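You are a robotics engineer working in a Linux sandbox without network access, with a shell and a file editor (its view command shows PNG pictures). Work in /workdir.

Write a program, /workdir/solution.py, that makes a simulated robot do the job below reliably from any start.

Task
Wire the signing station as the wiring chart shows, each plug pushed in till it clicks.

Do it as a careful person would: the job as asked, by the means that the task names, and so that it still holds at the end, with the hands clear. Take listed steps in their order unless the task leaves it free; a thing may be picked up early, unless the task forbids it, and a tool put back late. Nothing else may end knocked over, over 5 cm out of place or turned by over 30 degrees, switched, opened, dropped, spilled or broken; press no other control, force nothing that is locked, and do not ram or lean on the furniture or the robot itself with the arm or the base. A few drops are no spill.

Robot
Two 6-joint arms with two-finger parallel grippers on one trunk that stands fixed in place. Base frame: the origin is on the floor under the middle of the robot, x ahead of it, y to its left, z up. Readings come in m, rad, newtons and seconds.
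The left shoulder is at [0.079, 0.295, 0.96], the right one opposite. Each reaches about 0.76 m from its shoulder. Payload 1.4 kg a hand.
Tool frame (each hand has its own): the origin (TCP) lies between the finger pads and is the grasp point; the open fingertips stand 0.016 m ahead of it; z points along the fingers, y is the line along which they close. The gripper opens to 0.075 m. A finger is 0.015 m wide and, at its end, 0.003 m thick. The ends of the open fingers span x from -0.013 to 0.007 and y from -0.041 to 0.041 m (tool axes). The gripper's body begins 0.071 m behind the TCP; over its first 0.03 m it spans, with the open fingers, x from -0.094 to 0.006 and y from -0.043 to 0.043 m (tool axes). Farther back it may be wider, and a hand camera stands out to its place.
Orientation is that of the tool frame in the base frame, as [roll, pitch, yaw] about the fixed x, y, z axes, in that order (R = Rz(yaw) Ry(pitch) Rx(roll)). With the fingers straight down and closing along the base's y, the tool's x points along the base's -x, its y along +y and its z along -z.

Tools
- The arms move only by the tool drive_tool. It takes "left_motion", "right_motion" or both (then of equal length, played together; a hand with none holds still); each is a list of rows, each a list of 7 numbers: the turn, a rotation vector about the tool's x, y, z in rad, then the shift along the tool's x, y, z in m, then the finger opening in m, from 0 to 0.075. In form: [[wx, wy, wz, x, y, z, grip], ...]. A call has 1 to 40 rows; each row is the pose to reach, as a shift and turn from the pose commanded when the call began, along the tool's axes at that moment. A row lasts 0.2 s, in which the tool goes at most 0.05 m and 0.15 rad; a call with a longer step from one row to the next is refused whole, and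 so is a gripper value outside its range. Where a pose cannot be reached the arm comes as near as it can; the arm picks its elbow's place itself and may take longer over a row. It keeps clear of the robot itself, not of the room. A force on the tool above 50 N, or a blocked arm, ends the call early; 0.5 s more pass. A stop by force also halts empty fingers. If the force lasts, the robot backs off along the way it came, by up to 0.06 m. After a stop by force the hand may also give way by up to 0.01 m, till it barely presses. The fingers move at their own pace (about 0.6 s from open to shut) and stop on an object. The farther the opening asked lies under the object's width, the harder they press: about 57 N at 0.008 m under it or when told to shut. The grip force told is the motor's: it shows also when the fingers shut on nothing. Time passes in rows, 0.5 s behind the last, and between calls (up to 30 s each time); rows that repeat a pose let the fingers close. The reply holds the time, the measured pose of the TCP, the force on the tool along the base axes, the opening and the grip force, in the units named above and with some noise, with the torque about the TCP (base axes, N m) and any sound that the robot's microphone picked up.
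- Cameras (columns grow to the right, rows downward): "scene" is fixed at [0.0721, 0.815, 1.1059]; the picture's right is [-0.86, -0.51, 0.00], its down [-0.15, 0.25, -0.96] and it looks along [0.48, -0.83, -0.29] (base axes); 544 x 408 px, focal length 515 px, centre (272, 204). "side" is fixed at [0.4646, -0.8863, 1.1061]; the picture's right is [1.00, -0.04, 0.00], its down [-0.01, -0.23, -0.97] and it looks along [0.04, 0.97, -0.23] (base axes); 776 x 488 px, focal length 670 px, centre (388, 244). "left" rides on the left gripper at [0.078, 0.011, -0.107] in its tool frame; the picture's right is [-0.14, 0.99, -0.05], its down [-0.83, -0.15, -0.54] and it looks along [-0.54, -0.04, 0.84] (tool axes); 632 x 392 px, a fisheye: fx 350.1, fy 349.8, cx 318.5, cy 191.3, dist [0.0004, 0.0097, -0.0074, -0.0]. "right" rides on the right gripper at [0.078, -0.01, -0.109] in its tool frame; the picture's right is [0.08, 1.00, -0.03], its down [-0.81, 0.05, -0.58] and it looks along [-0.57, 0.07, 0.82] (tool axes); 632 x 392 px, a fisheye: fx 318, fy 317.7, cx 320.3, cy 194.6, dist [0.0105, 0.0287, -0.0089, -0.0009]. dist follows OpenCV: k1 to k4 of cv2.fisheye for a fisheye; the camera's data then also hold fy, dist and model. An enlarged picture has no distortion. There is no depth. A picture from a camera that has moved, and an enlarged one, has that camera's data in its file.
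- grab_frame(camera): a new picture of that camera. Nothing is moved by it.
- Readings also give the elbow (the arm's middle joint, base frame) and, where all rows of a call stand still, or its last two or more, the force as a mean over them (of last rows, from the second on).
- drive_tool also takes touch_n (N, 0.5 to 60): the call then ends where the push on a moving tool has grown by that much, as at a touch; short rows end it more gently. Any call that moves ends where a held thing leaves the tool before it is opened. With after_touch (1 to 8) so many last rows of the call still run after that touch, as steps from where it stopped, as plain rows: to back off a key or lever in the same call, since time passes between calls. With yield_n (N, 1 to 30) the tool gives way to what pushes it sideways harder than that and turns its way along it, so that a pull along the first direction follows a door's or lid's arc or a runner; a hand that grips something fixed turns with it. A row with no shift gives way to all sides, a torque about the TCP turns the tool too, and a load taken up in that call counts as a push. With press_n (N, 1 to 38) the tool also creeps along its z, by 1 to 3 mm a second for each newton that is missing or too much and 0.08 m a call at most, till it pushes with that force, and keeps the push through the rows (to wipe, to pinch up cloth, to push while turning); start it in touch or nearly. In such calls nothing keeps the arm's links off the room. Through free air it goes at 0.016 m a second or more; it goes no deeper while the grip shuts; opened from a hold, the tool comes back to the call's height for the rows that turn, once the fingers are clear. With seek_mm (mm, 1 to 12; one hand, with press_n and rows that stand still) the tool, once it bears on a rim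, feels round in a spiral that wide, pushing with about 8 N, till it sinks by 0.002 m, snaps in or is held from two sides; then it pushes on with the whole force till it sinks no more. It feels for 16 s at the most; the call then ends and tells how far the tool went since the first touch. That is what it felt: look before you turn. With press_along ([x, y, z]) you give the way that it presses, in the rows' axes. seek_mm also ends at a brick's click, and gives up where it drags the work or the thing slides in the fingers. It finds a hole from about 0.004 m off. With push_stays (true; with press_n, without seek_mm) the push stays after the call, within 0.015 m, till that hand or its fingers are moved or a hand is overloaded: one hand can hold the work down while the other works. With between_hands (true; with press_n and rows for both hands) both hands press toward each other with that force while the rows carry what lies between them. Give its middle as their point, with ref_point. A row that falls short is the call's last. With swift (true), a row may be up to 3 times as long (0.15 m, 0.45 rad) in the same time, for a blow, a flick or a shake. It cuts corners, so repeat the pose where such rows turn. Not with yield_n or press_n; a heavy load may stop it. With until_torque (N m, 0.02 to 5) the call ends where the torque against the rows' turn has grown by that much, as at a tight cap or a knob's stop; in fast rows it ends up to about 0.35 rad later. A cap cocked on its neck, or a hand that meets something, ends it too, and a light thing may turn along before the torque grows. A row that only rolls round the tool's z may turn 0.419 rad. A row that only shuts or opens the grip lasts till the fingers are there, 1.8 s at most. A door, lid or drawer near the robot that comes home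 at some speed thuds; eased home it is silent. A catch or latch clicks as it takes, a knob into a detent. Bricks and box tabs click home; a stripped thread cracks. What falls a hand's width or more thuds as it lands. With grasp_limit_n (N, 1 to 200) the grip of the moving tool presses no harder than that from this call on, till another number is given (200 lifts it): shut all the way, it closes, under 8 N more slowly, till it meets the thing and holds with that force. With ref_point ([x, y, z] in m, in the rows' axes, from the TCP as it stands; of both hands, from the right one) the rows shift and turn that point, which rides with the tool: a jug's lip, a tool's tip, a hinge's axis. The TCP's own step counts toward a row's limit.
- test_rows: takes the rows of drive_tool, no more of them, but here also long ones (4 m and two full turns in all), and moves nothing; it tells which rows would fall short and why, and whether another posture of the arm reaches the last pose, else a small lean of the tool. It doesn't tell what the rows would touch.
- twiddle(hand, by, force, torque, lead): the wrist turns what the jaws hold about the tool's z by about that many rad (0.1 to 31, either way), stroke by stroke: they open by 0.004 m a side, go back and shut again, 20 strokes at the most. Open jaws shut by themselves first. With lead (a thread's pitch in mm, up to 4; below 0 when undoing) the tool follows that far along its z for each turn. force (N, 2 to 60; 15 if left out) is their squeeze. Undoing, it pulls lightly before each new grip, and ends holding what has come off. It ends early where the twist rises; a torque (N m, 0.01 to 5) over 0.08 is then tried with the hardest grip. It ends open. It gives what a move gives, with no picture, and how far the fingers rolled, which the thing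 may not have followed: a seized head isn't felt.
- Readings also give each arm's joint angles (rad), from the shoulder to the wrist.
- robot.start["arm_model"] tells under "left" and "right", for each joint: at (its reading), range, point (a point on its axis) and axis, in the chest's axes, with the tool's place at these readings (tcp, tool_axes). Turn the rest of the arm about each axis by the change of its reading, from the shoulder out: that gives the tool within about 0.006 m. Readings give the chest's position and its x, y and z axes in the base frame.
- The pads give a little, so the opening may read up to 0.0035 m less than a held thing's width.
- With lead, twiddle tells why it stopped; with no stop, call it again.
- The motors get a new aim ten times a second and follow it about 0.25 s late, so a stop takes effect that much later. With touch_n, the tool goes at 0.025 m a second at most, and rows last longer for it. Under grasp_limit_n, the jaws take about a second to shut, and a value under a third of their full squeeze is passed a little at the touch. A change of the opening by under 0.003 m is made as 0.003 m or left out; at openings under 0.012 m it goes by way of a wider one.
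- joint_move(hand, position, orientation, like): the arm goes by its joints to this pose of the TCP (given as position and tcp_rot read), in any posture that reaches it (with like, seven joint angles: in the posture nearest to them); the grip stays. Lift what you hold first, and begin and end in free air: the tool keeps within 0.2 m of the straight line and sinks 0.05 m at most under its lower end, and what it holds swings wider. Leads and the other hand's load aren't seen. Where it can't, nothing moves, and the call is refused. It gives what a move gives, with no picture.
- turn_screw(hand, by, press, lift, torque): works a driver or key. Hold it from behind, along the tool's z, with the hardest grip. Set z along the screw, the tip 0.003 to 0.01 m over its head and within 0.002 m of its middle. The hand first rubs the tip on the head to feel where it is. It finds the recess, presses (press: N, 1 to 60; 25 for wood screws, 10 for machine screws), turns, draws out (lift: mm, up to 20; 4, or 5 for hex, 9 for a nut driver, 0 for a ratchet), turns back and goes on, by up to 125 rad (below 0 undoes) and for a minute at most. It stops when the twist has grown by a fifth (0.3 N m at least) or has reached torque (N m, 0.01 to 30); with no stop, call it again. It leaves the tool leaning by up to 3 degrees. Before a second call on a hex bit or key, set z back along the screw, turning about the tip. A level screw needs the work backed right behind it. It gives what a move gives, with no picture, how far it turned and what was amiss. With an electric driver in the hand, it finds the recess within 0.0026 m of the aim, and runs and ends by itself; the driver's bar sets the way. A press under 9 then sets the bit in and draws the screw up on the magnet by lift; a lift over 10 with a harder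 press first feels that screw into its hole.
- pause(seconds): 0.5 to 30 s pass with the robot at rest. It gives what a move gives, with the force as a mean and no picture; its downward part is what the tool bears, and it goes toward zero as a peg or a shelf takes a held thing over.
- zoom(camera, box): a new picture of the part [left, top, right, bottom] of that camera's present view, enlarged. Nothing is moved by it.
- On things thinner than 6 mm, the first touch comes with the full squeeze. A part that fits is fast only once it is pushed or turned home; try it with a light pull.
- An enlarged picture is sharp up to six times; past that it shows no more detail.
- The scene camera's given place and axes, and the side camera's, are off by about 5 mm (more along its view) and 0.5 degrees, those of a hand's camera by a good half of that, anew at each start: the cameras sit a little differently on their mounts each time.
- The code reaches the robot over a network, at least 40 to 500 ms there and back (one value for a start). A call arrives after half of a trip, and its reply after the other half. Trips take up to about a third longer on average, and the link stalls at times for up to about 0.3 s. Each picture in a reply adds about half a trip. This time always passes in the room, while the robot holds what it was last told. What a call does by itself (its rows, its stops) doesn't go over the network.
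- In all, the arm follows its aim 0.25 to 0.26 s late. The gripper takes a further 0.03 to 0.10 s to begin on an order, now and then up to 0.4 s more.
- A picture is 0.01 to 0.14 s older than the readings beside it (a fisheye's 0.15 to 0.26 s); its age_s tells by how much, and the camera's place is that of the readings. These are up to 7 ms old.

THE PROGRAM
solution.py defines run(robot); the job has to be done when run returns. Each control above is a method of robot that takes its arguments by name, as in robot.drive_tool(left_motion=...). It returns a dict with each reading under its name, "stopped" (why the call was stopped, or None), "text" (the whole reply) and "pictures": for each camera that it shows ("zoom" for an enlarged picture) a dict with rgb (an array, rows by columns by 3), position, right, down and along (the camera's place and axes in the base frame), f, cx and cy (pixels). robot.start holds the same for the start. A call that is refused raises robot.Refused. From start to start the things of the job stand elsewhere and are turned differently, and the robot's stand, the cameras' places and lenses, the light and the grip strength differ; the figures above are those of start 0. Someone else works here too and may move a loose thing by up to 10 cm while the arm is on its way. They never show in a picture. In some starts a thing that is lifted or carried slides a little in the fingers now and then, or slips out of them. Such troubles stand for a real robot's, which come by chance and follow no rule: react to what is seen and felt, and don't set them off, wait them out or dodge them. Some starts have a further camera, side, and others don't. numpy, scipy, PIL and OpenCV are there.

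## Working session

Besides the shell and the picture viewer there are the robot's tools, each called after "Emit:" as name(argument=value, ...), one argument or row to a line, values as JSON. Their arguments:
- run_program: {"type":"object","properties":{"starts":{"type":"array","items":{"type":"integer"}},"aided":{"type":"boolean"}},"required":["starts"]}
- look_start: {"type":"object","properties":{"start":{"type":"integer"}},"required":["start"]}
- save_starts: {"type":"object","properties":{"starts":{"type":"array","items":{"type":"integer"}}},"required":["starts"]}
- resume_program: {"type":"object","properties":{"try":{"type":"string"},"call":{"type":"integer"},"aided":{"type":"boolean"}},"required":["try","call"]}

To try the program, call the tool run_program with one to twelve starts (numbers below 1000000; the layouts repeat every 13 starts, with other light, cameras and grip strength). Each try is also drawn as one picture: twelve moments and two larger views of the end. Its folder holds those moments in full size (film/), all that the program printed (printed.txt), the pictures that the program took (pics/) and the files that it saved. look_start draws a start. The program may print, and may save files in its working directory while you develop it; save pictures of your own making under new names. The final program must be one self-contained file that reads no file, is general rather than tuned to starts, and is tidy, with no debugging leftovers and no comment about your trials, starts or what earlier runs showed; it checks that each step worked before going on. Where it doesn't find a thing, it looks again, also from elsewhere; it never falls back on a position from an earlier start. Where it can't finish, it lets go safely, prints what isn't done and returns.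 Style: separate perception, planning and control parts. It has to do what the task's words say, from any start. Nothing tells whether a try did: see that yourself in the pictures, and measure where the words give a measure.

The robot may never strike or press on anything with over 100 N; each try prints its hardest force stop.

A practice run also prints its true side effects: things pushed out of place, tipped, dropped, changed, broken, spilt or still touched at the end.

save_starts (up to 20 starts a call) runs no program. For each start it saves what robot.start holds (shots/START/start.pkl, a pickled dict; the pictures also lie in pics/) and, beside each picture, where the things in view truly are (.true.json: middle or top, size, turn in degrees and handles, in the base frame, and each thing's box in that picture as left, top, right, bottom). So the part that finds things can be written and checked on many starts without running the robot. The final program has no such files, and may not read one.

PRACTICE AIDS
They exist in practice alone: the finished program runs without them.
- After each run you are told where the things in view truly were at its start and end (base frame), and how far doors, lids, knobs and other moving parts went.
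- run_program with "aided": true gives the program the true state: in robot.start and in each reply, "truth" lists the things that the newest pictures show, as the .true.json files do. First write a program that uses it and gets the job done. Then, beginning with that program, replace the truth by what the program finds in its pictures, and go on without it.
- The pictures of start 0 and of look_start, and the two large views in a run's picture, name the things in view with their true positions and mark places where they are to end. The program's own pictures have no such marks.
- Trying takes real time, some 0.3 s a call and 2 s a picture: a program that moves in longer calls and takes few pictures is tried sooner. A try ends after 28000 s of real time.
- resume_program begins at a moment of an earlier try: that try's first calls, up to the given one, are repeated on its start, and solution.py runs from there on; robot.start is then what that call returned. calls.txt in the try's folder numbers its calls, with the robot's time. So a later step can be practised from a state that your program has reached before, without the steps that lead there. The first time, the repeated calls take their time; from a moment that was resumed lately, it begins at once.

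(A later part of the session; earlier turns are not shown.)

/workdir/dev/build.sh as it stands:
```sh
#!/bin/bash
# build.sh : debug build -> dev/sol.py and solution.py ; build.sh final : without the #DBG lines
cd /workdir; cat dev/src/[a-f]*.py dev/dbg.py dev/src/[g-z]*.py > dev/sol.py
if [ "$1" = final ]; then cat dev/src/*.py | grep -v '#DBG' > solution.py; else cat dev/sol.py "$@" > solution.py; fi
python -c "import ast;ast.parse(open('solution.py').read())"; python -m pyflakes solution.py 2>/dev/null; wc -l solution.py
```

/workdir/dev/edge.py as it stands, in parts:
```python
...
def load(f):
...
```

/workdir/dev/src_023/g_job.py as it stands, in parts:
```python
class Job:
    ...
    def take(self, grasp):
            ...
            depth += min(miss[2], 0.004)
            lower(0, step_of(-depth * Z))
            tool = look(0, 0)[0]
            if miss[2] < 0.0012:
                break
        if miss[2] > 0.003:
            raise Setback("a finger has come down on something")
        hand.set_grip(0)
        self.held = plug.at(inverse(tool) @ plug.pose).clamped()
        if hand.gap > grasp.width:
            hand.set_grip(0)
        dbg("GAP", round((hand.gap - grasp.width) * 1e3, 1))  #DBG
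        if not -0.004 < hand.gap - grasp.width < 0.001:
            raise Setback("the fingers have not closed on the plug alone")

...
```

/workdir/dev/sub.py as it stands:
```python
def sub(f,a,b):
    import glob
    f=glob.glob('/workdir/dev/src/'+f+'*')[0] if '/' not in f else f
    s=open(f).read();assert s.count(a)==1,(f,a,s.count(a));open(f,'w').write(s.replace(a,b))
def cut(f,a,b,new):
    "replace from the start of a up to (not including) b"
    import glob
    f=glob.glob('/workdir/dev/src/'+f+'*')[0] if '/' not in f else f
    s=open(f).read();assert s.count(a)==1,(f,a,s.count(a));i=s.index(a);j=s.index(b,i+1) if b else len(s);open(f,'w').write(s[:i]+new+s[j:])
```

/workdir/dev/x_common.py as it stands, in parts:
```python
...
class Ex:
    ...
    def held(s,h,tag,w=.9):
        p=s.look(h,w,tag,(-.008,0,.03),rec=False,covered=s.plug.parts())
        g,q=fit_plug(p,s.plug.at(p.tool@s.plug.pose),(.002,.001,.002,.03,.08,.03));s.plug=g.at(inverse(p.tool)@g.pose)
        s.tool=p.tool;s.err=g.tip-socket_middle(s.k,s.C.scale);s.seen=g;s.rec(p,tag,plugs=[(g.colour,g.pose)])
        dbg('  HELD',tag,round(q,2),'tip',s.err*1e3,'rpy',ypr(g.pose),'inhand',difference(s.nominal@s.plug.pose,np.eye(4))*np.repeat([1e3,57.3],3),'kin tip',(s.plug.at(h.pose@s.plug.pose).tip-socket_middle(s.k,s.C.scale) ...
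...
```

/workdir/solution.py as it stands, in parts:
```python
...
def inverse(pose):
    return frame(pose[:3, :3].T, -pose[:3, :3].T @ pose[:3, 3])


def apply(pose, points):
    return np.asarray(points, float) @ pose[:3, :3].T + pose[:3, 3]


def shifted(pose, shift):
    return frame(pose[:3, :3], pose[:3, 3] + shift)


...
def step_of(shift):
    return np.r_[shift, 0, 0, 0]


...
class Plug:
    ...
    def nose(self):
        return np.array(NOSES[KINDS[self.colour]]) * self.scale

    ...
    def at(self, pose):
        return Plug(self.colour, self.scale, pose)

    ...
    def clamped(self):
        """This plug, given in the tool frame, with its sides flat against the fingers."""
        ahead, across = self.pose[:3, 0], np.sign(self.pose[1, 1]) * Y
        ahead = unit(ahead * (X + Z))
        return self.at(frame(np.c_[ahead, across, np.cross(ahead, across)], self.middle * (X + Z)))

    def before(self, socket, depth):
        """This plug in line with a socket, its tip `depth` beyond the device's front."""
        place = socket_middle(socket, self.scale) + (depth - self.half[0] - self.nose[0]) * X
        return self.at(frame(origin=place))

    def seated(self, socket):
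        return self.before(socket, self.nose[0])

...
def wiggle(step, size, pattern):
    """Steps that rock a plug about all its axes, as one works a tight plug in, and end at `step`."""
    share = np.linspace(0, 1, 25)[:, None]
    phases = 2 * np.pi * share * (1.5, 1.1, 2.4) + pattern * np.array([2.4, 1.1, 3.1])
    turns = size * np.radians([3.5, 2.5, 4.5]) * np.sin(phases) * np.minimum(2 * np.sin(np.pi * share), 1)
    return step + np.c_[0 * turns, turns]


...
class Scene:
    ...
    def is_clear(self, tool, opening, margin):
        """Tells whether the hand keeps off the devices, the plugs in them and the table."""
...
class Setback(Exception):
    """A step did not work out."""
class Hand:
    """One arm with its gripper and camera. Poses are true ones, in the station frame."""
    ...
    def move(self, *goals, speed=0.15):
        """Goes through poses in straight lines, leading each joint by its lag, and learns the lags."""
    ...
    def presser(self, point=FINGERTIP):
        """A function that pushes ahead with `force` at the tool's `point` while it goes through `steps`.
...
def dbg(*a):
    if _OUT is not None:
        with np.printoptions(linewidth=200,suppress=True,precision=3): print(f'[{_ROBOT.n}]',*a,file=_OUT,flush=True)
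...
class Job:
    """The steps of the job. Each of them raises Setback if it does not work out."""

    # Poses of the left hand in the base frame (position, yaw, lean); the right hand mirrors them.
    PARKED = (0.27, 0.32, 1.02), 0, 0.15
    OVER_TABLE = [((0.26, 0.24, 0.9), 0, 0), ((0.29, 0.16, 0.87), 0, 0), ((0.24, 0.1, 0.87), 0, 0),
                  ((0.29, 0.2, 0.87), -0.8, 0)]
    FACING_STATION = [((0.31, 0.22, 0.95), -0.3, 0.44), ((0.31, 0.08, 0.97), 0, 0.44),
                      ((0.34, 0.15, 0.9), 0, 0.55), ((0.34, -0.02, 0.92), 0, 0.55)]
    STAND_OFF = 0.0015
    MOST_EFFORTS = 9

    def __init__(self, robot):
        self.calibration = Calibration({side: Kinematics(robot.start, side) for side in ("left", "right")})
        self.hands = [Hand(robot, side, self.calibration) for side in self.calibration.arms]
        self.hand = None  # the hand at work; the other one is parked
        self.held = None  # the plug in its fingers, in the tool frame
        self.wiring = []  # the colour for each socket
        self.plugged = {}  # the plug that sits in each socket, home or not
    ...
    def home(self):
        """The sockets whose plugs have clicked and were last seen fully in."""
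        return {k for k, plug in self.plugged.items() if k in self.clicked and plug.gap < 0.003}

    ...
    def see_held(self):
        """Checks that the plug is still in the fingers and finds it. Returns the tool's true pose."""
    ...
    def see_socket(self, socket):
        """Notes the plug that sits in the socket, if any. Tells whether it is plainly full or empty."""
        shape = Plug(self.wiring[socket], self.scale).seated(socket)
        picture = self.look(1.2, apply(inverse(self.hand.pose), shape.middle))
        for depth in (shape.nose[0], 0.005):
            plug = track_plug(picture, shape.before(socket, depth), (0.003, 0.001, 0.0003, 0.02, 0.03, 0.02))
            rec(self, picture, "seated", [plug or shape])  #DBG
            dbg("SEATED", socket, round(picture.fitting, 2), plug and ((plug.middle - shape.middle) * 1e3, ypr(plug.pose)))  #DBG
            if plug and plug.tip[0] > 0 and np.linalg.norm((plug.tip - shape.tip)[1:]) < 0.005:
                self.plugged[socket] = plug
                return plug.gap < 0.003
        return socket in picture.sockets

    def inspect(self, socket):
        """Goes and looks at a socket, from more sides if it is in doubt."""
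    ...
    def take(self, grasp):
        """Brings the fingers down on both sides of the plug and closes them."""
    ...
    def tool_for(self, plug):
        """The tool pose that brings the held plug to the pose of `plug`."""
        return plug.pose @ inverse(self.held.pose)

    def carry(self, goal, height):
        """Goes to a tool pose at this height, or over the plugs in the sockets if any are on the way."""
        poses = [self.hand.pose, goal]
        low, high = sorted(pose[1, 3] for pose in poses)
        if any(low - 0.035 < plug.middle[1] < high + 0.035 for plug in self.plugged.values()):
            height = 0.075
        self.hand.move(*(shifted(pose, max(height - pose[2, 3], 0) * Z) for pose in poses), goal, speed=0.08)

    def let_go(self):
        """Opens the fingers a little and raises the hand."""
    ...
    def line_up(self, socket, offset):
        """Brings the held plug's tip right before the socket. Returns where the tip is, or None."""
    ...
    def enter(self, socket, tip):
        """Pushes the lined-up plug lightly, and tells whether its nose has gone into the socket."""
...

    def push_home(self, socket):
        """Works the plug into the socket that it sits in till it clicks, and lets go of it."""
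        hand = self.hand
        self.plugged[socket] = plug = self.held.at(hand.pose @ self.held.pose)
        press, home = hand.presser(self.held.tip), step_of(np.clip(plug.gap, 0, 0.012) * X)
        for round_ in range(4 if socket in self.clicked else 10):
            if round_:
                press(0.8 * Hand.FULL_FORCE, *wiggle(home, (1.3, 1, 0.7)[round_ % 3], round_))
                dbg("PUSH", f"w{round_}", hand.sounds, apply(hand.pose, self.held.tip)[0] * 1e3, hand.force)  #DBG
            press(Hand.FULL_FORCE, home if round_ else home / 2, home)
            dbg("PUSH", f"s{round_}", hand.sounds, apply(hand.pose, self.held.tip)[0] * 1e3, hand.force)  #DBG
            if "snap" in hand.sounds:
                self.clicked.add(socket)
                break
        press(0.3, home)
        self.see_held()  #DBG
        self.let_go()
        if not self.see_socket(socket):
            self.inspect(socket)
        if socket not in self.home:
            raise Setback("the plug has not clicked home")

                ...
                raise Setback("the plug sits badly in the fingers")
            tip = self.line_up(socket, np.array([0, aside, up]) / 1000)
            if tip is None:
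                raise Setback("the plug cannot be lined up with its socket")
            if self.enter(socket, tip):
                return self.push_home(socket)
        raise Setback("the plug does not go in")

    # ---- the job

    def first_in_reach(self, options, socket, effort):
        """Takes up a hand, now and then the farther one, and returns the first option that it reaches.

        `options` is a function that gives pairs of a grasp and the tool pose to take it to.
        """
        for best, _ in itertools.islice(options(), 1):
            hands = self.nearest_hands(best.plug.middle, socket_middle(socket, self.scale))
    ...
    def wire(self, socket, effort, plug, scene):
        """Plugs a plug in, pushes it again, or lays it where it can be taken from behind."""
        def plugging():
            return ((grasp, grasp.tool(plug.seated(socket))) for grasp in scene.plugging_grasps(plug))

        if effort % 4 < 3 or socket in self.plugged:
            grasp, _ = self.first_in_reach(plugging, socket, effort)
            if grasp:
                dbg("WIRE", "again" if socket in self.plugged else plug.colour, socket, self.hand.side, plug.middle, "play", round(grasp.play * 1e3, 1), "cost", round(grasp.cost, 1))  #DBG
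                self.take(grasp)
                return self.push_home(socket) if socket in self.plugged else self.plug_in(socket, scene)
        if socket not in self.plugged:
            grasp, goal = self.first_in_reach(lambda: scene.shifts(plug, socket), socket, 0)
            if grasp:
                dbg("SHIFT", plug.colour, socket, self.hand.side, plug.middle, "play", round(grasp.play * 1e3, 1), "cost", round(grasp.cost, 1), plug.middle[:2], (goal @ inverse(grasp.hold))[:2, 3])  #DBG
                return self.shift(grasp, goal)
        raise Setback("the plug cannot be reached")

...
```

```bash
cd /workdir; n=$(grep -m1 'WIRE white 0' runs/032_start305/dbg.txt | awk -F'[][]' '{print $2}'); awk -F'[][]' -v n=$n '$2>=n && $2<=n+90' runs/032_start305/dbg.txt | grep -v -e look -e test | cut -c1-215
```

```text
[361] WIRE white 0 left [-0.083  0.314  0.005] play 8.0 cost -0.8
[363] TAKE 40 1.0 miss [-1.065  1.376 -0.509] at [-83.352 312.573   6.131] [ 1.454  0.247 -2.132] [ 0.297 -0.04   1.8  ]
[365] TAKE 11 1.0 miss [-2.119  1.571 -1.24 ] at [-82.867 311.82    6.783] [ 1.379  0.216 -2.129] [-0.218  0.635  1.9  ]
[367] TAKE 11 1.0 miss [-1.108  1.047 -1.614] at [-83.545 312.008   7.175] [ 1.518  0.39  -2.098] [1.263 1.142 1.4  ]
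[369] TAKE 0 1.0 miss [ 0.444 -0.581 -1.101] at [-84.285 312.29    7.608] [ 1.439  0.993 -2.003] [-0.231  0.535  1.4  ]
[370] GAP -0.6
[372]   HELD 0.93 tip [-59.98   -3.26   -7.163] rpy [-0.009  1.778 -1.519] inhand [-1.315  0.331  1.241  0.107  1.514  0.043] kin [-58.455  -3.369  -6.116] F [-0.059  0.311 -1.7  ]
[374]   HELD 0.96 tip [-26.062   3.553  -0.446] rpy [-0.02   0.159  0.291] inhand [-1.284  0.329  1.197  0.108  1.567  0.012] kin [-25.709   2.578  -0.259] F [-2.373 -0.388  0.2  ]
[376]   HELD 0.96 tip [-1.877  2.467 -0.115] rpy [-0.083 -0.697  0.604] inhand [-1.3    0.337  1.01   0.006  0.903  0.043] kin [-1.582  1.698  0.136] F [-3.688 -0.415  0.8  ]
[378]   HELD 0.98 tip [-1.882  0.25   0.15 ] rpy [ 0.177 -0.1    0.063] inhand [-1.263  0.334  0.94   0.033  0.639  0.04 ] kin [-1.658 -0.549  0.251] F [-2.709  0.866  0.2  ]
[379] PUSH 0 
[380] PUSH 1 
[381] PUSH 4 
[384]   HELD 0.98 tip [4.173 0.051 1.324] rpy [ 0.992 -2.713  0.462] inhand [-1.07   0.329  1.325 -0.006 -2.151  0.018] kin [ 4.07  -0.765  1.138] F [-2.941 -0.112  3.6  ]
[385] PUSH s0  12.716225031103864 [-24.761  -1.845   3.   ]
[386] REPLY drive_tool {'heard': 'snap'}
[386] PUSH w1 snap 13.603090469192596 [-13.52    1.499   1.9  ]
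[387] REPLY drive_tool {'stopped': 'stopped in row 7 (left hand): the arm was blocked; the commanded pose is now the measured one', 'stopped in row 7 (left hand)': 'the arm was blocked; the commanded pose is now the
[387] SETBACK stopped in row 7 (left hand): the arm was blocked; the commanded pose is now the measured one
[392] SEATED 0 1.0 (array([-0.699,  2.175,  0.413]), array([-0.285, -1.818, -0.   ]))
[395] WIRE again 0 left [-0.017  0.317  0.04 ] play 8.0 cost -0.8
[397] TAKE 40 1.0 miss [ 5.033 -1.573 -2.228] at [-17.538 315.531  40.345] [-0.531 -0.644 -0.228] [-0.694 -1.421  1.9  ]
[399] TAKE 11 1.0 miss [ 3.548 -1.593  0.697] at [-17.55  314.901  40.271] [-0.224 -0.933 -0.171] [-0.251  1.143  1.4  ]
[401] TAKE 11 0.98 miss [-0.369 -0.056 -0.593] at [-17.758 315.026  40.43 ] [ 0.068 -0.864 -0.094] [-0.231  0.535  1.6  ]
[403] TAKE 0 0.92 miss [-0.586 -0.392  1.6  ] at [-18.222 314.987  40.566] [ 0.226 -0.956 -0.144] [-0.555  0.377  0.7  ]
[405] TAKE 0 0.88 miss [-0.252 -0.347 -0.364] at [-18.39  314.991  40.573] [ 0.021 -0.994 -0.204] [0.152 0.383 1.7  ]
[406] GAP -0.6
[407] PUSH s0  13.54358936888038 [-20.822   0.455   4.9  ]
[408] PUSH w1  12.672664645425147 [-14.346   0.6     6.3  ]
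[409] PUSH s1  13.970404815381178 [-16.924   0.944   6.7  ]
[410] PUSH w2  12.916313022953444 [-16.639   0.805   8.9  ]
[411] PUSH s2  13.769799426655117 [-18.642   0.164   9.2  ]
[412] PUSH w3  13.02462808777841 [-13.487  -0.523   7.3  ]
[413] PUSH s3  14.15753344793174 [-16.481   0.481   7.8  ]
[414] PUSH w4  12.834702320262952 [-18.965   0.005   9.7  ]
[415] PUSH s4  14.191656707030292 [-20.624   0.428   8.8  ]
[416] PUSH w5  12.581117216173235 [-19.613  -0.312   7.   ]
[417] PUSH s5  13.545069901977808 [-21.476  -2.182   5.3  ]
[418] PUSH w6  12.75847375234753 [-17.194  -0.332   4.4  ]
[419] PUSH s6  13.764519594688597 [-20.168   0.065   4.4  ]
[420] PUSH w7  13.18357820731327 [-13.956  -0.259   4.6  ]
[421] PUSH s7  14.325722149491202 [-17.327   0.191   3.   ]
[422] PUSH w8  13.07408990320546 [-17.023  -0.556   6.3  ]
[423] PUSH s8  14.11134505539165 [-19.302  -0.252   5.9  ]
[424] PUSH w9  13.374956314679046 [-15.001   0.99    9.2  ]
[425] PUSH s9  14.506532140573638 [-17.333   0.898   8.5  ]
[427]   HELD 0.91 tip [9.172 0.199 1.107] rpy [-0.386  0.265 -0.118] inhand [-0.672  0.329  0.515  0.032 -0.701  0.012] kin [ 8.75  -0.125  0.768] F [-3.608  0.178  8.3  ]
[431] SEATED 0 1.0 (array([0.041, 0.821, 0.443]), array([-0.427, -0.629, -0.065]))
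[431] SETBACK the plug has not clicked home
[434] SEATED 0 1.0 (array([0.11 , 2.542, 0.426]), array([-0.247, -0.973,  0.   ]))
[435] WIRE again 0 left [-0.016  0.317  0.04 ] play 8.0 cost -0.8
[437] TAKE 40 0.96 miss [2.574 0.9   0.959] at [-16.684 315.025  40.383] [ 0.509  0.234 -0.08 ] [0.284 1.375 1.8  ]
[439] TAKE 11 1.0 miss [ 2.72  -2.884  0.187] at [-17.192 314.86   40.589] [-0.347  0.399 -0.023] [ 0.978 -0.231  0.7  ]
[441] TAKE 11 1.0 miss [ 0.991 -0.363 -1.665] at [-17.332 314.911  40.718] [-0.531  0.321 -0.266] [-0.615  0.687  1.2  ]
[443] TAKE 0 0.85 miss [ 0.658 -0.339  1.576] at [-17.311 314.845  40.549] [-0.586  0.21  -0.256] [0.747 0.304 1.7  ]
[445] TAKE 0 0.85 miss [ 0.564 -0.331  0.302] at [-17.266 314.826  40.516] [-0.595 -0.013 -0.218] [-0.608 -0.02   1.5  ]
[446] GAP -1.0
[447] PUSH s0  14.428123853176597 [-18.318   0.323   2.7  ]
[448] PUSH w1  13.555221148303803 [-13.884   1.044   9.2  ]
[449] PUSH s1  14.83302407042908 [-17.551   0.019   7.6  ]
[450] PUSH w2  13.454150488193973 [-15.377  -1.078   8.1  ]
[451] PUSH s2  14.532980520751714 [-19.58    0.693   7.1  ]
```

```bash
cd /workdir; awk -F'[][]' '$2>=257 && $2<=335' runs/032_start301/dbg.txt | grep -v -e look -e test | cut -c1-215; grep SEATED runs/032_start301/dbg.txt | tail -8;  grep look runs/032_start301/dbg.txt | tail -8
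```

```text
[257] WIRE white 3 right [-0.181  0.056  0.005] play 8.0 cost -0.8
[259] TAKE 40 1.0 miss [-2.625  3.828 -1.861] at [-182.3     55.424    6.799] [ -0.396   0.135 -35.498] [0.205 0.456 0.3  ]
[261] TAKE 11 1.0 miss [-1.879  0.533 -1.643] at [-181.978   54.697    7.734] [ -0.387   0.436 -35.591] [0.204 0.456 1.3  ]
[263] TAKE 0 1.0 miss [-1.03   1.051  0.697] at [-182.219   54.928    7.781] [ -0.306   0.538 -35.606] [ 0.057 -0.705  2.4  ]
[264] GAP -1.1
[266]   HELD 0.9 tip [-161.792   17.189   -7.291] rpy [ -0.494   0.753 -35.576] inhand [ 0.046 -0.061 -0.6   -0.034  0.479 -0.031] kin [-161.792   17.189   -7.291] F [-0.271 -0.164 -1.8  ]
[268]   HELD 0.9 tip [-25.504  -0.246  -0.227] rpy [-0.096  0.202  0.057] inhand [ 0.029 -0.056 -0.543  0.023  0.364 -0.06 ] kin [-25.214  -0.979  -0.24 ] F [-0.283  0.346  0.2  ]
[270]   HELD 0.92 tip [-2.72   0.517  0.178] rpy [-0.024 -0.764  0.161] inhand [-0.084 -0.057 -0.665 -0.009 -0.297 -0.041] kin [-2.433 -0.05   0.232] F [-2.574 -2.222 -0.4  ]
[272]   HELD 0.92 tip [-1.788  0.244  0.01 ] rpy [0.027 0.388 0.097] inhand [-0.13  -0.056 -0.64   0.007 -0.303 -0.056] kin [-1.693 -0.178 -0.058] F [-2.973 -2.722  1.3  ]
[273] PUSH 0 
[274] PUSH 1 
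[275] PUSH 4 
[278]   HELD 0.97 tip [1.503 0.247 1.637] rpy [-0.159 -6.005  1.129] inhand [ 0.133 -0.022  0.341 -0.036 -7.163  0.026] kin [ 2.19  -0.461  1.863] F [-3.008 -2.115  0.5  ]
[281]   HELD 0.97 tip [ 2.016 -0.132  1.328] rpy [-0.94  -5.869  0.925] inhand [ 0.077 -0.016  0.473 -0.033 -7.869  0.023] kin [ 2.804 -0.436  1.806] F [0.333 0.793 4.4  ]
[284]   HELD 1.0 tip [ 2.612 -0.103  1.299] rpy [-0.789 -7.637  0.999] inhand [ 0.017 -0.012  0.656  0.036 -9.481 -0.021] kin [ 3.164 -0.298  1.642] F [-1.209  1.265  4.   ]
[285] PUSH s0  9.668795078232067 [-22.057  -1.297   0.1  ]
[286] PUSH w1  9.918468699308493 [-15.303   2.384   4.   ]
[287] PUSH s1  11.195447943383094 [-18.216   1.212   5.   ]
[288] PUSH w2  10.541763543117606 [-16.227   0.124   4.9  ]
[289] PUSH s2  11.968381910141684 [-17.747   0.498   3.   ]
[290] PUSH w3  11.372912779925546 [-16.334  -0.31    1.3  ]
[291] PUSH s3  12.765565373607426 [-20.84    1.029  -0.3  ]
[292] PUSH w4  12.220242563555805 [-16.617   0.036   3.9  ]
[293] PUSH s4  13.591181266582195 [-21.214  -0.491   2.9  ]
[294] PUSH w5  12.65122354466288 [-18.661  -4.527  -0.6  ]
[295] PUSH s5  13.964603758781644 [-24.064  -4.211  -1.2  ]
[296] PUSH w6  14.435468415547954 [-16.654  -1.613   0.3  ]
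[297] PUSH s6  15.433549365118788 [-17.8     0.281  -1.1  ]
[298] PUSH w7  15.457036694941795 [-14.554   2.245   4.3  ]
[299] PUSH s7  16.81895026743947 [-17.297   2.137   2.5  ]
[300] PUSH w8  16.140484091348906 [-16.96   -1.169   2.6  ]
[301] PUSH s8  17.245552837893477 [-18.599  -0.72    0.5  ]
[302] PUSH w9  18.011228678286205 [-14.412   2.072   1.8  ]
[303] PUSH s9  19.286274583016 [-17.794   1.615   3.6  ]
[305]   HELD 0.81 tip [10.543 -0.652 -5.128] rpy [-0.829 15.338 -0.103] inhand [-1.323 -0.077  2.428  0.127 14.661 -0.041] kin [10.913 -0.773 -4.903] F [-1.045  0.994  3.5  ]
[309] SEATED 3 1.0 (array([-3.547, -0.187,  0.421]), array([-0.056, -2.57 ,  0.435]))
[311] SEATED 3 0.87 (array([-2.476,  1.001,  0.259]), array([-0.089, -0.461, -0.038]))
[311] SETBACK the plug has not clicked home
[314] SEATED 3 0.95 (array([-2.311, -0.598,  0.324]), array([ 0.036, -1.131,  0.623]))
[315] WIRE again 3 right [-0.017  0.023  0.037] play 8.0 cost -0.8
[317] TAKE 40 1.0 miss [ 1.959 -0.188 -0.328] at [-19.482  22.792  37.8  ] [ 0.007 -2.029  0.532] [-0.324 -0.381  1.2  ]
[319] TAKE 11 1.0 miss [ 2.03  -0.842  0.993] at [-20.033  22.763  37.672] [ 0.125 -2.14   0.548] [-0.62   0.475  0.7  ]
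[321] TAKE 11 1.0 miss [0.649 0.764 0.408] at [-20.021  22.754  37.608] [-0.106 -2.137  0.458] [-0.248 -0.261  1.6  ]
[323] TAKE 0 1.0 miss [-0.461  0.136  0.664] at [-19.853  22.783  37.34 ] [-0.084 -2.262  0.386] [0.094 0.944 2.8  ]
[324] GAP -1.1
[325] PUSH s0  11.09473743850287 [-21.422  -0.025   1.6  ]
[326] REPLY drive_tool {'heard': 'snap'}
[326] PUSH w1 snap 11.691714288607178 [-15.218   2.916   6.4  ]
[327] PUSH s1 snap 12.963087854169254 [-17.914   1.691   4.6  ]
[329]   HELD 0.92 tip [ 6.834 -0.318  1.44 ] rpy [-0.214 -3.4    0.882] inhand [-0.257 -0.006  0.408  0.075 -4.241 -0.04 ] kin [ 7.025 -0.543  1.481] F [-2.221 -0.605  6.   ]
[333] SEATED 3 1.0 (array([-2.813, -0.403,  0.39 ]), array([-0.016, -2.747,  0.88 ]))
[369] SEATED 0 0.99 (array([-0.54 , -0.116,  0.181]), array([ 0.61 , -1.923, -0.071]))
[371] SEATED 1 0.97 (array([-0.616,  0.355,  0.157]), array([ 1.033, -0.47 , -0.434]))
[374] SEATED 2 0.99 (array([-0.83 , -0.423,  0.384]), array([-0.063, -0.878,  0.611]))
[376] SEATED 3 1.0 (array([-2.395, -0.008,  0.364]), array([ 0.198, -2.485, -0.467]))
[378] SEATED 4 0.99 (array([-1.754, -0.341,  0.35 ]), array([ 0.047, -2.257,  0.743]))
[380] SEATED 5 1.0 (array([0.588, 0.13 , 0.321]), array([0.079, 0.285, 0.504]))
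[382] SEATED 6 0.95 (array([0.525, 0.015, 0.25 ]), array([-0.205, -0.072,  0.046]))
[384] SEATED 7 1.0 (array([ 0.662, -0.198,  0.212]), array([ 0.235, -0.73 , -0.243]))
[369] look left True 52/53/74 m0.5 [] [ 0.486 -0.132  0.75  -0.22   0.971]
[371] look left True 68/69/102 m0.1 [] [ 0.486 -0.132  0.75  -0.22   0.971]
[374] look right True 55/57/87 m1.2 [] [ 0.487 -0.132  0.75  -0.22   0.971]
[376] look right True 46/50/90 m0.1 [] [ 0.487 -0.132  0.75  -0.22   0.971]
[378] look right True 46/47/96 m0.2 [] [ 0.487 -0.132  0.75  -0.22   0.971]
[380] look right True 66/66/89 m0.3 [] [ 0.487 -0.132  0.75  -0.22   0.971]
[382] look right True 81/81/102 m0.1 [] [ 0.487 -0.132  0.75  -0.22   0.971]
[384] look right True 68/68/83 m0.2 [] [ 0.487 -0.132  0.75  -0.22   0.971]
```

```bash
cd /workdir; cat > dev/lg.py <<'E'
# lg.py RUN n [n..] : text of these calls' replies
import sys,pickle
f=open(f'runs/{sys.argv[1]}/log.pkl','rb');pickle.load(f);n=0;W=set(map(int,sys.argv[2:]))
while n<max(W):
    name,kw,r=pickle.load(f);n+=1
    if n in W: print(n,name,[len(v) for v in kw.values()],r['text'][:900] if isinstance(r,dict) else r)
E
python dev/lg.py 032_start305 385 386 387 388; grep -l "was blocked" runs/0{22,23,24,25,26,27,28,29,30,31,32}_*/dbg.txt; grep -c "WIRE again" runs/0{26,29,30,31,32}_*/dbg.txt | grep -v ':0'; for r in 026 029 030 031 032; do python dev/sm.py -a runs/${r}_* ; done | grep -o 'snap@[a-z0-9]*' | sort | uniq -c
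```

```text
385 drive_tool [11] time_s: 665.4
left_position: [0.4384, 0.4344, 0.793]
left_tcp_rot: [3.14, 0.532, -2.972]
left_wrist_force: [-24.3, -5.1, 3.0]
left_mean force: [-24.06, -4.95, 3.11]
left_wrist_torque: [-0.11, 0.17, 0.01]
left_finger_gap: 0.0168
left_gripper_force: 51.4
left_joint angles: [-0.363, 0.456, 0.0, 2.117, 0.045, 1.475, -0.168]
left_elbow: [0.1872, 0.3479, 1.197]
right_position: [0.2896, -0.3225, 1.0208]
right_tcp_rot: [-3.129, 0.236, -3.07]
right_wrist_force: [0.3, 0.8, 0.7]
right_mean force: [-0.06, 0.81, 1.12]
right_wrist_torque: [0.01, 0.03, -0.04]
right_finger_gap: 0.0752
right_gripper_force: 0.0
right_joint angles: [-0.087, -0.194, 0.0, 1.822, 1.279, 1.545, -0.154]
right_elbow: [0.0292, -0.2971, 1.219]
left joints allow a turn about the tool's z of: [1.92, -2.269]
chest position: [-0.0002, -0.0003, 0.96]
chest axes: [[1.0, 0.0, 0.0005], [0.0, 1.0, 0.0001], [-0.0005, -0.0001, 1.0]]
386 drive_tool [30] time_s: 672.1
left_position: [0.4394, 0.4358, 0.7935]
left_tcp_rot: [-3.122, 0.508, -2.974]
left_wrist_force: [-13.6, -0.3, 1.9]
left_mean force: [-14.12, -1.7, 1.93]
left_wrist_torque: [-0.03, 0.4, -0.04]
left_finger_gap: 0.0168
left_gripper_force: 52.4
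left_joint angles: [-0.374, 0.473, 0.0, 2.077, 0.096, 1.452, -0.182]
left_elbow: [0.191, 0.3509, 1.1949]
right_position: [0.2896, -0.3225, 1.0208]
right_tcp_rot: [-3.129, 0.236, -3.07]
right_wrist_force: [1.3, 0.9, 1.6]
right_mean force: [0.17, 0.48, 1.16]
right_wrist_torque: [-0.01, 0.06, -0.04]
right_finger_gap: 0.0752
right_gripper_force: 0.0
right_joint angles: [-0.087, -0.194, 0.0, 1.822, 1.279, 1.545, -0.154]
right_elbow: [0.0292, -0.2971, 1.219]
left joints allow a turn about the tool's z of: [1.92, -2.269]
chest position: [-0.0001, -0.0003, 0.96]
chest axes: [[1.0, 0.0, 0.0004], [0.0, 1.0, 0.0001], [-0.0004, -0.0001, 1.0]]
heard:
387 drive_tool [7] time_s: 674.5
left_position: [0.4353, 0.4371, 0.7918]
left_tcp_rot: [-3.133, 0.492, -2.972]
left_wrist_force: [0.2, 0.1, 2.1]
left_mean force: [-18.08, -2.7, 1.36]
left_wrist_torque: [0.07, 0.01, 0.0]
left_finger_gap: 0.0168
left_gripper_force: 51.6
left_joint angles: [-0.375, 0.473, 0.0, 2.079, 0.108, 1.464, -0.183]
left_elbow: [0.191, 0.3509, 1.1949]
right_position: [0.2897, -0.3223, 1.0212]
right_tcp_rot: [-3.129, 0.236, -3.07]
right_wrist_force: [0.7, 0.5, 0.6]
right_mean force: [-0.07, 0.95, 0.97]
right_wrist_torque: [0.0, 0.0, 0.0]
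right_finger_gap: 0.0752
right_gripper_force: 0.1
right_joint angles: [-0.086, -0.194, 0.0, 1.822, 1.279, 1.546, -0.154]
right_elbow: [0.0292, -0.2971, 1.219]
left joints allow a turn about the tool's z of: [1.92, -2.269]
chest position: [0.0003, -0.0002, 0.96]
chest axes: [[1.0, -0.0003, 0.0], [0.0003, 1.0, 0.0], [0.0, 0.0, 1.0]]
stops so far: 1
stopped
388 drive_tool [4] time_s: 676.2
left_position: [0.4356, 0.4369, 0.7916]
left_tcp_rot: [-3.129, 0.496, -2.972]
left_wrist_force: [0.2, 0.7, 0.3]
left_mean force: [0.2, 0.32, -0.14]
left_wrist_torque: [0.0, 0.04, 0.03]
left_finger_gap: 0.0312
left_gripper_force: 0.0
left_joint angles: [-0.377, 0.473, 0.0, 2.079, 0.105, 1.461, -0.183]
left_elbow: [0.191, 0.3521, 1.1949]
right_position: [0.2896, -0.3223, 1.0212]
right_tcp_rot: [-3.129, 0.236, -3.07]
right_wrist_force: [0.2, 0.2, -0.6]
right_mean force: [0.24, 0.38, 0.11]
right_wrist_torque: [0.05, -0.01, -0.03]
right_finger_gap: 0.0752
right_gripper_force: 0.1
right_joint angles: [-0.086, -0.194, 0.0, 1.822, 1.279, 1.546, -0.154]
right_elbow: [0.0292, -0.2971, 1.219]
left joints allow a turn about the tool's z of: [1.92, -2.269]
chest position: [0.0002, -0.0002, 0.96]
chest axes: [[1.0, 0.0, 0.0], [0.0, 1.0, 0.0], [0.0, 0.0, 1.0]]
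stops so far: 1
runs/032_start305/dbg.txt
runs/032_start301/dbg.txt:1
runs/032_start305/dbg.txt:7
    393 snap@s0
      2 snap@s1
     41 snap@w1
      2 snap@w2
      5 snap@w3
      3 snap@w4grep: runs/027_*/dbg.txt: No such file or directory
grep: runs/028_*/dbg.txt: No such file or directory
```

```bash
cd /workdir; cat dev/sub.py; grep -n "sounds" dev/src/*.py dev/dbg.py | cut -c1-170; diff -rq dev/src dev/src_031
```

```text
def sub(f,a,b):
    import glob
    f=glob.glob('/workdir/dev/src/'+f+'*')[0] if '/' not in f else f
    s=open(f).read();assert s.count(a)==1,(f,a,s.count(a));open(f,'w').write(s.replace(a,b))
def cut(f,a,b,new):
    "replace from the start of a up to (not including) b"
    import glob
    f=glob.glob('/workdir/dev/src/'+f+'*')[0] if '/' not in f else f
    s=open(f).read();assert s.count(a)==1,(f,a,s.count(a));i=s.index(a);j=s.index(b,i+1) if b else len(s);open(f,'w').write(s[:i]+new+s[j:])
dev/src/f_control.py:31:        self.sounds = ""
dev/src/f_control.py:50:        self.sounds += str(reply.get("heard") or "")
dev/src/g_job.py:193:        self.held, hand.sounds = plug.at(inverse(tool) @ plug.pose).clamped(), ""
dev/src/g_job.py:264:            dbg("PUSH", force, self.hand.sounds)  #DBG
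dev/src/g_job.py:269:            if "snap" in self.hand.sounds or depth > 0.0025 and np.hypot(aside, up) < 0.0035:
dev/src/g_job.py:286:                dbg("PUSH", f"w{round_}", hand.sounds, apply(hand.pose, self.held.tip)[0] * 1e3, hand.force)  #DBG
dev/src/g_job.py:288:            dbg("PUSH", f"s{round_}", hand.sounds, apply(hand.pose, self.held.tip)[0] * 1e3, hand.force)  #DBG
dev/src/g_job.py:289:            if "snap" in hand.sounds:
```

```bash
cd /workdir; export OMP_NUM_THREADS=1 OPENBLAS_NUM_THREADS=1; cat > /tmp/e.py <<'E'
import sys; sys.path.insert(0,'dev')
from sub import *
sub('f_','self.sounds = ""','self.heard_click = False')
sub('f_','self.sounds += str(reply.get("heard") or "")','self.heard_click |= "snap" in str(reply.get("heard"))')
sub('g_','self.held, hand.sounds = plug.at(inverse(tool) @ plug.pose).clamped(), ""','self.held = plug.at(inverse(tool) @ plug.pose).clamped()')
sub('g_','dbg("PUSH", force, self.hand.sounds)','dbg("PUSH", force, "snap" * self.hand.heard_click)')
sub('g_','if "snap" in self.hand.sounds or depth','if self.hand.heard_click or depth')
sub('g_','if k in self.clicked and plug.gap < 0.003}','if k in self.clicked and plug.gap < self.MOST_GAP}')
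sub('g_','                return plug.gap < 0.003\n','                return plug.gap < self.MOST_GAP\n')
sub('g_','    STAND_OFF = 0.0015\n','    STAND_OFF, MOST_GAP = 0.0015, 0.0035\n')
cut('g_','    def push_home(self, socket):','    # ---- the job','''    def insert(self, socket, scene):
        """Lifts the held plug off the table and finds the socket with its nose."""
        self.clicked.discard(socket)
        self.hand.move(shifted(self.hand.pose, 0.025 * Z), speed=0.06)
        self.see_held()
        self.carry(self.tool_for(self.held.before(socket, -0.025)), 0.045)
        self.see_held()
        for aside, up in ((0, 0), (0, -1.2), (0, 1.2), (1, 0), (-1, 0)):
            if not scene.is_clear(self.tool_for(self.held.seated(socket)), self.hand.gap, -0.004):
                raise Setback("the plug sits badly in the fingers")
            tip = self.line_up(socket, np.array([0, aside, up]) / 1000)
            if tip is None:
                raise Setback("the plug cannot be lined up with its socket")
            if self.enter(socket, tip):
                return
        raise Setback("the plug does not go in")

    def push_home(self, socket):
        """Pushes and rocks the held plug, whose nose is in the socket, till it clicks."""
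        hand = self.hand
        self.plugged[socket] = plug = self.held.at(hand.pose @ self.held.pose)
        press, home = hand.presser(self.held.tip), step_of(np.clip(plug.gap, 0, 0.012) * X)
        pushes = [(1, [home / 2, home])]
        for pattern, size in enumerate((1, 0.7, 1.3) * (1 if socket in self.clicked else 2), 1):
            pushes += [(0.8, wiggle(home, size, pattern)), (1, [home, home])]
        names = (f"{'sw'[k % 2]}{(k + 1) // 2}" for k in itertools.count())  #DBG
        for share, steps in pushes:
            press(share * Hand.FULL_FORCE, *steps)
            dbg("PUSH", next(names), "snap" * hand.heard_click, apply(hand.pose, self.held.tip)[0] * 1e3, hand.force)  #DBG
            if hand.heard_click:
                break
        press(0.3, home)
        self.see_held()  #DBG

    def plug_in(self, socket, grasp, scene):
        """Takes a plug, pushes it home, lets go of it and checks that it stays there."""
        self.take(grasp)
        self.hand.heard_click = False
        try:
            if socket not in self.plugged:
                self.insert(socket, scene)
            self.push_home(socket)
        finally:
            if self.hand.heard_click:
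                self.clicked.add(socket)
        self.let_go()
        if not self.see_socket(socket):
            self.inspect(socket)
        if socket not in self.home:
            raise Setback("the plug has not clicked home")

''')
sub('g_','''                self.take(grasp)
                return self.push_home(socket) if socket in self.plugged else self.plug_in(socket, scene)
''','''                return self.plug_in(socket, grasp, scene)
''')
E
python /tmp/e.py; dev/build.sh final; python dev/unused.py; grep -n -e 'dbg' -e 'rec(' -e DBG -e 'open(' solution.py; awk 'length>112' solution.py; cp -r dev/src dev/src_033; cp solution.py dev/final_033.py
```

```text
1647 solution.py
once: []
attrs never read: set()
call undefined {'refusal'}
attempt undefined {'setback'}
```

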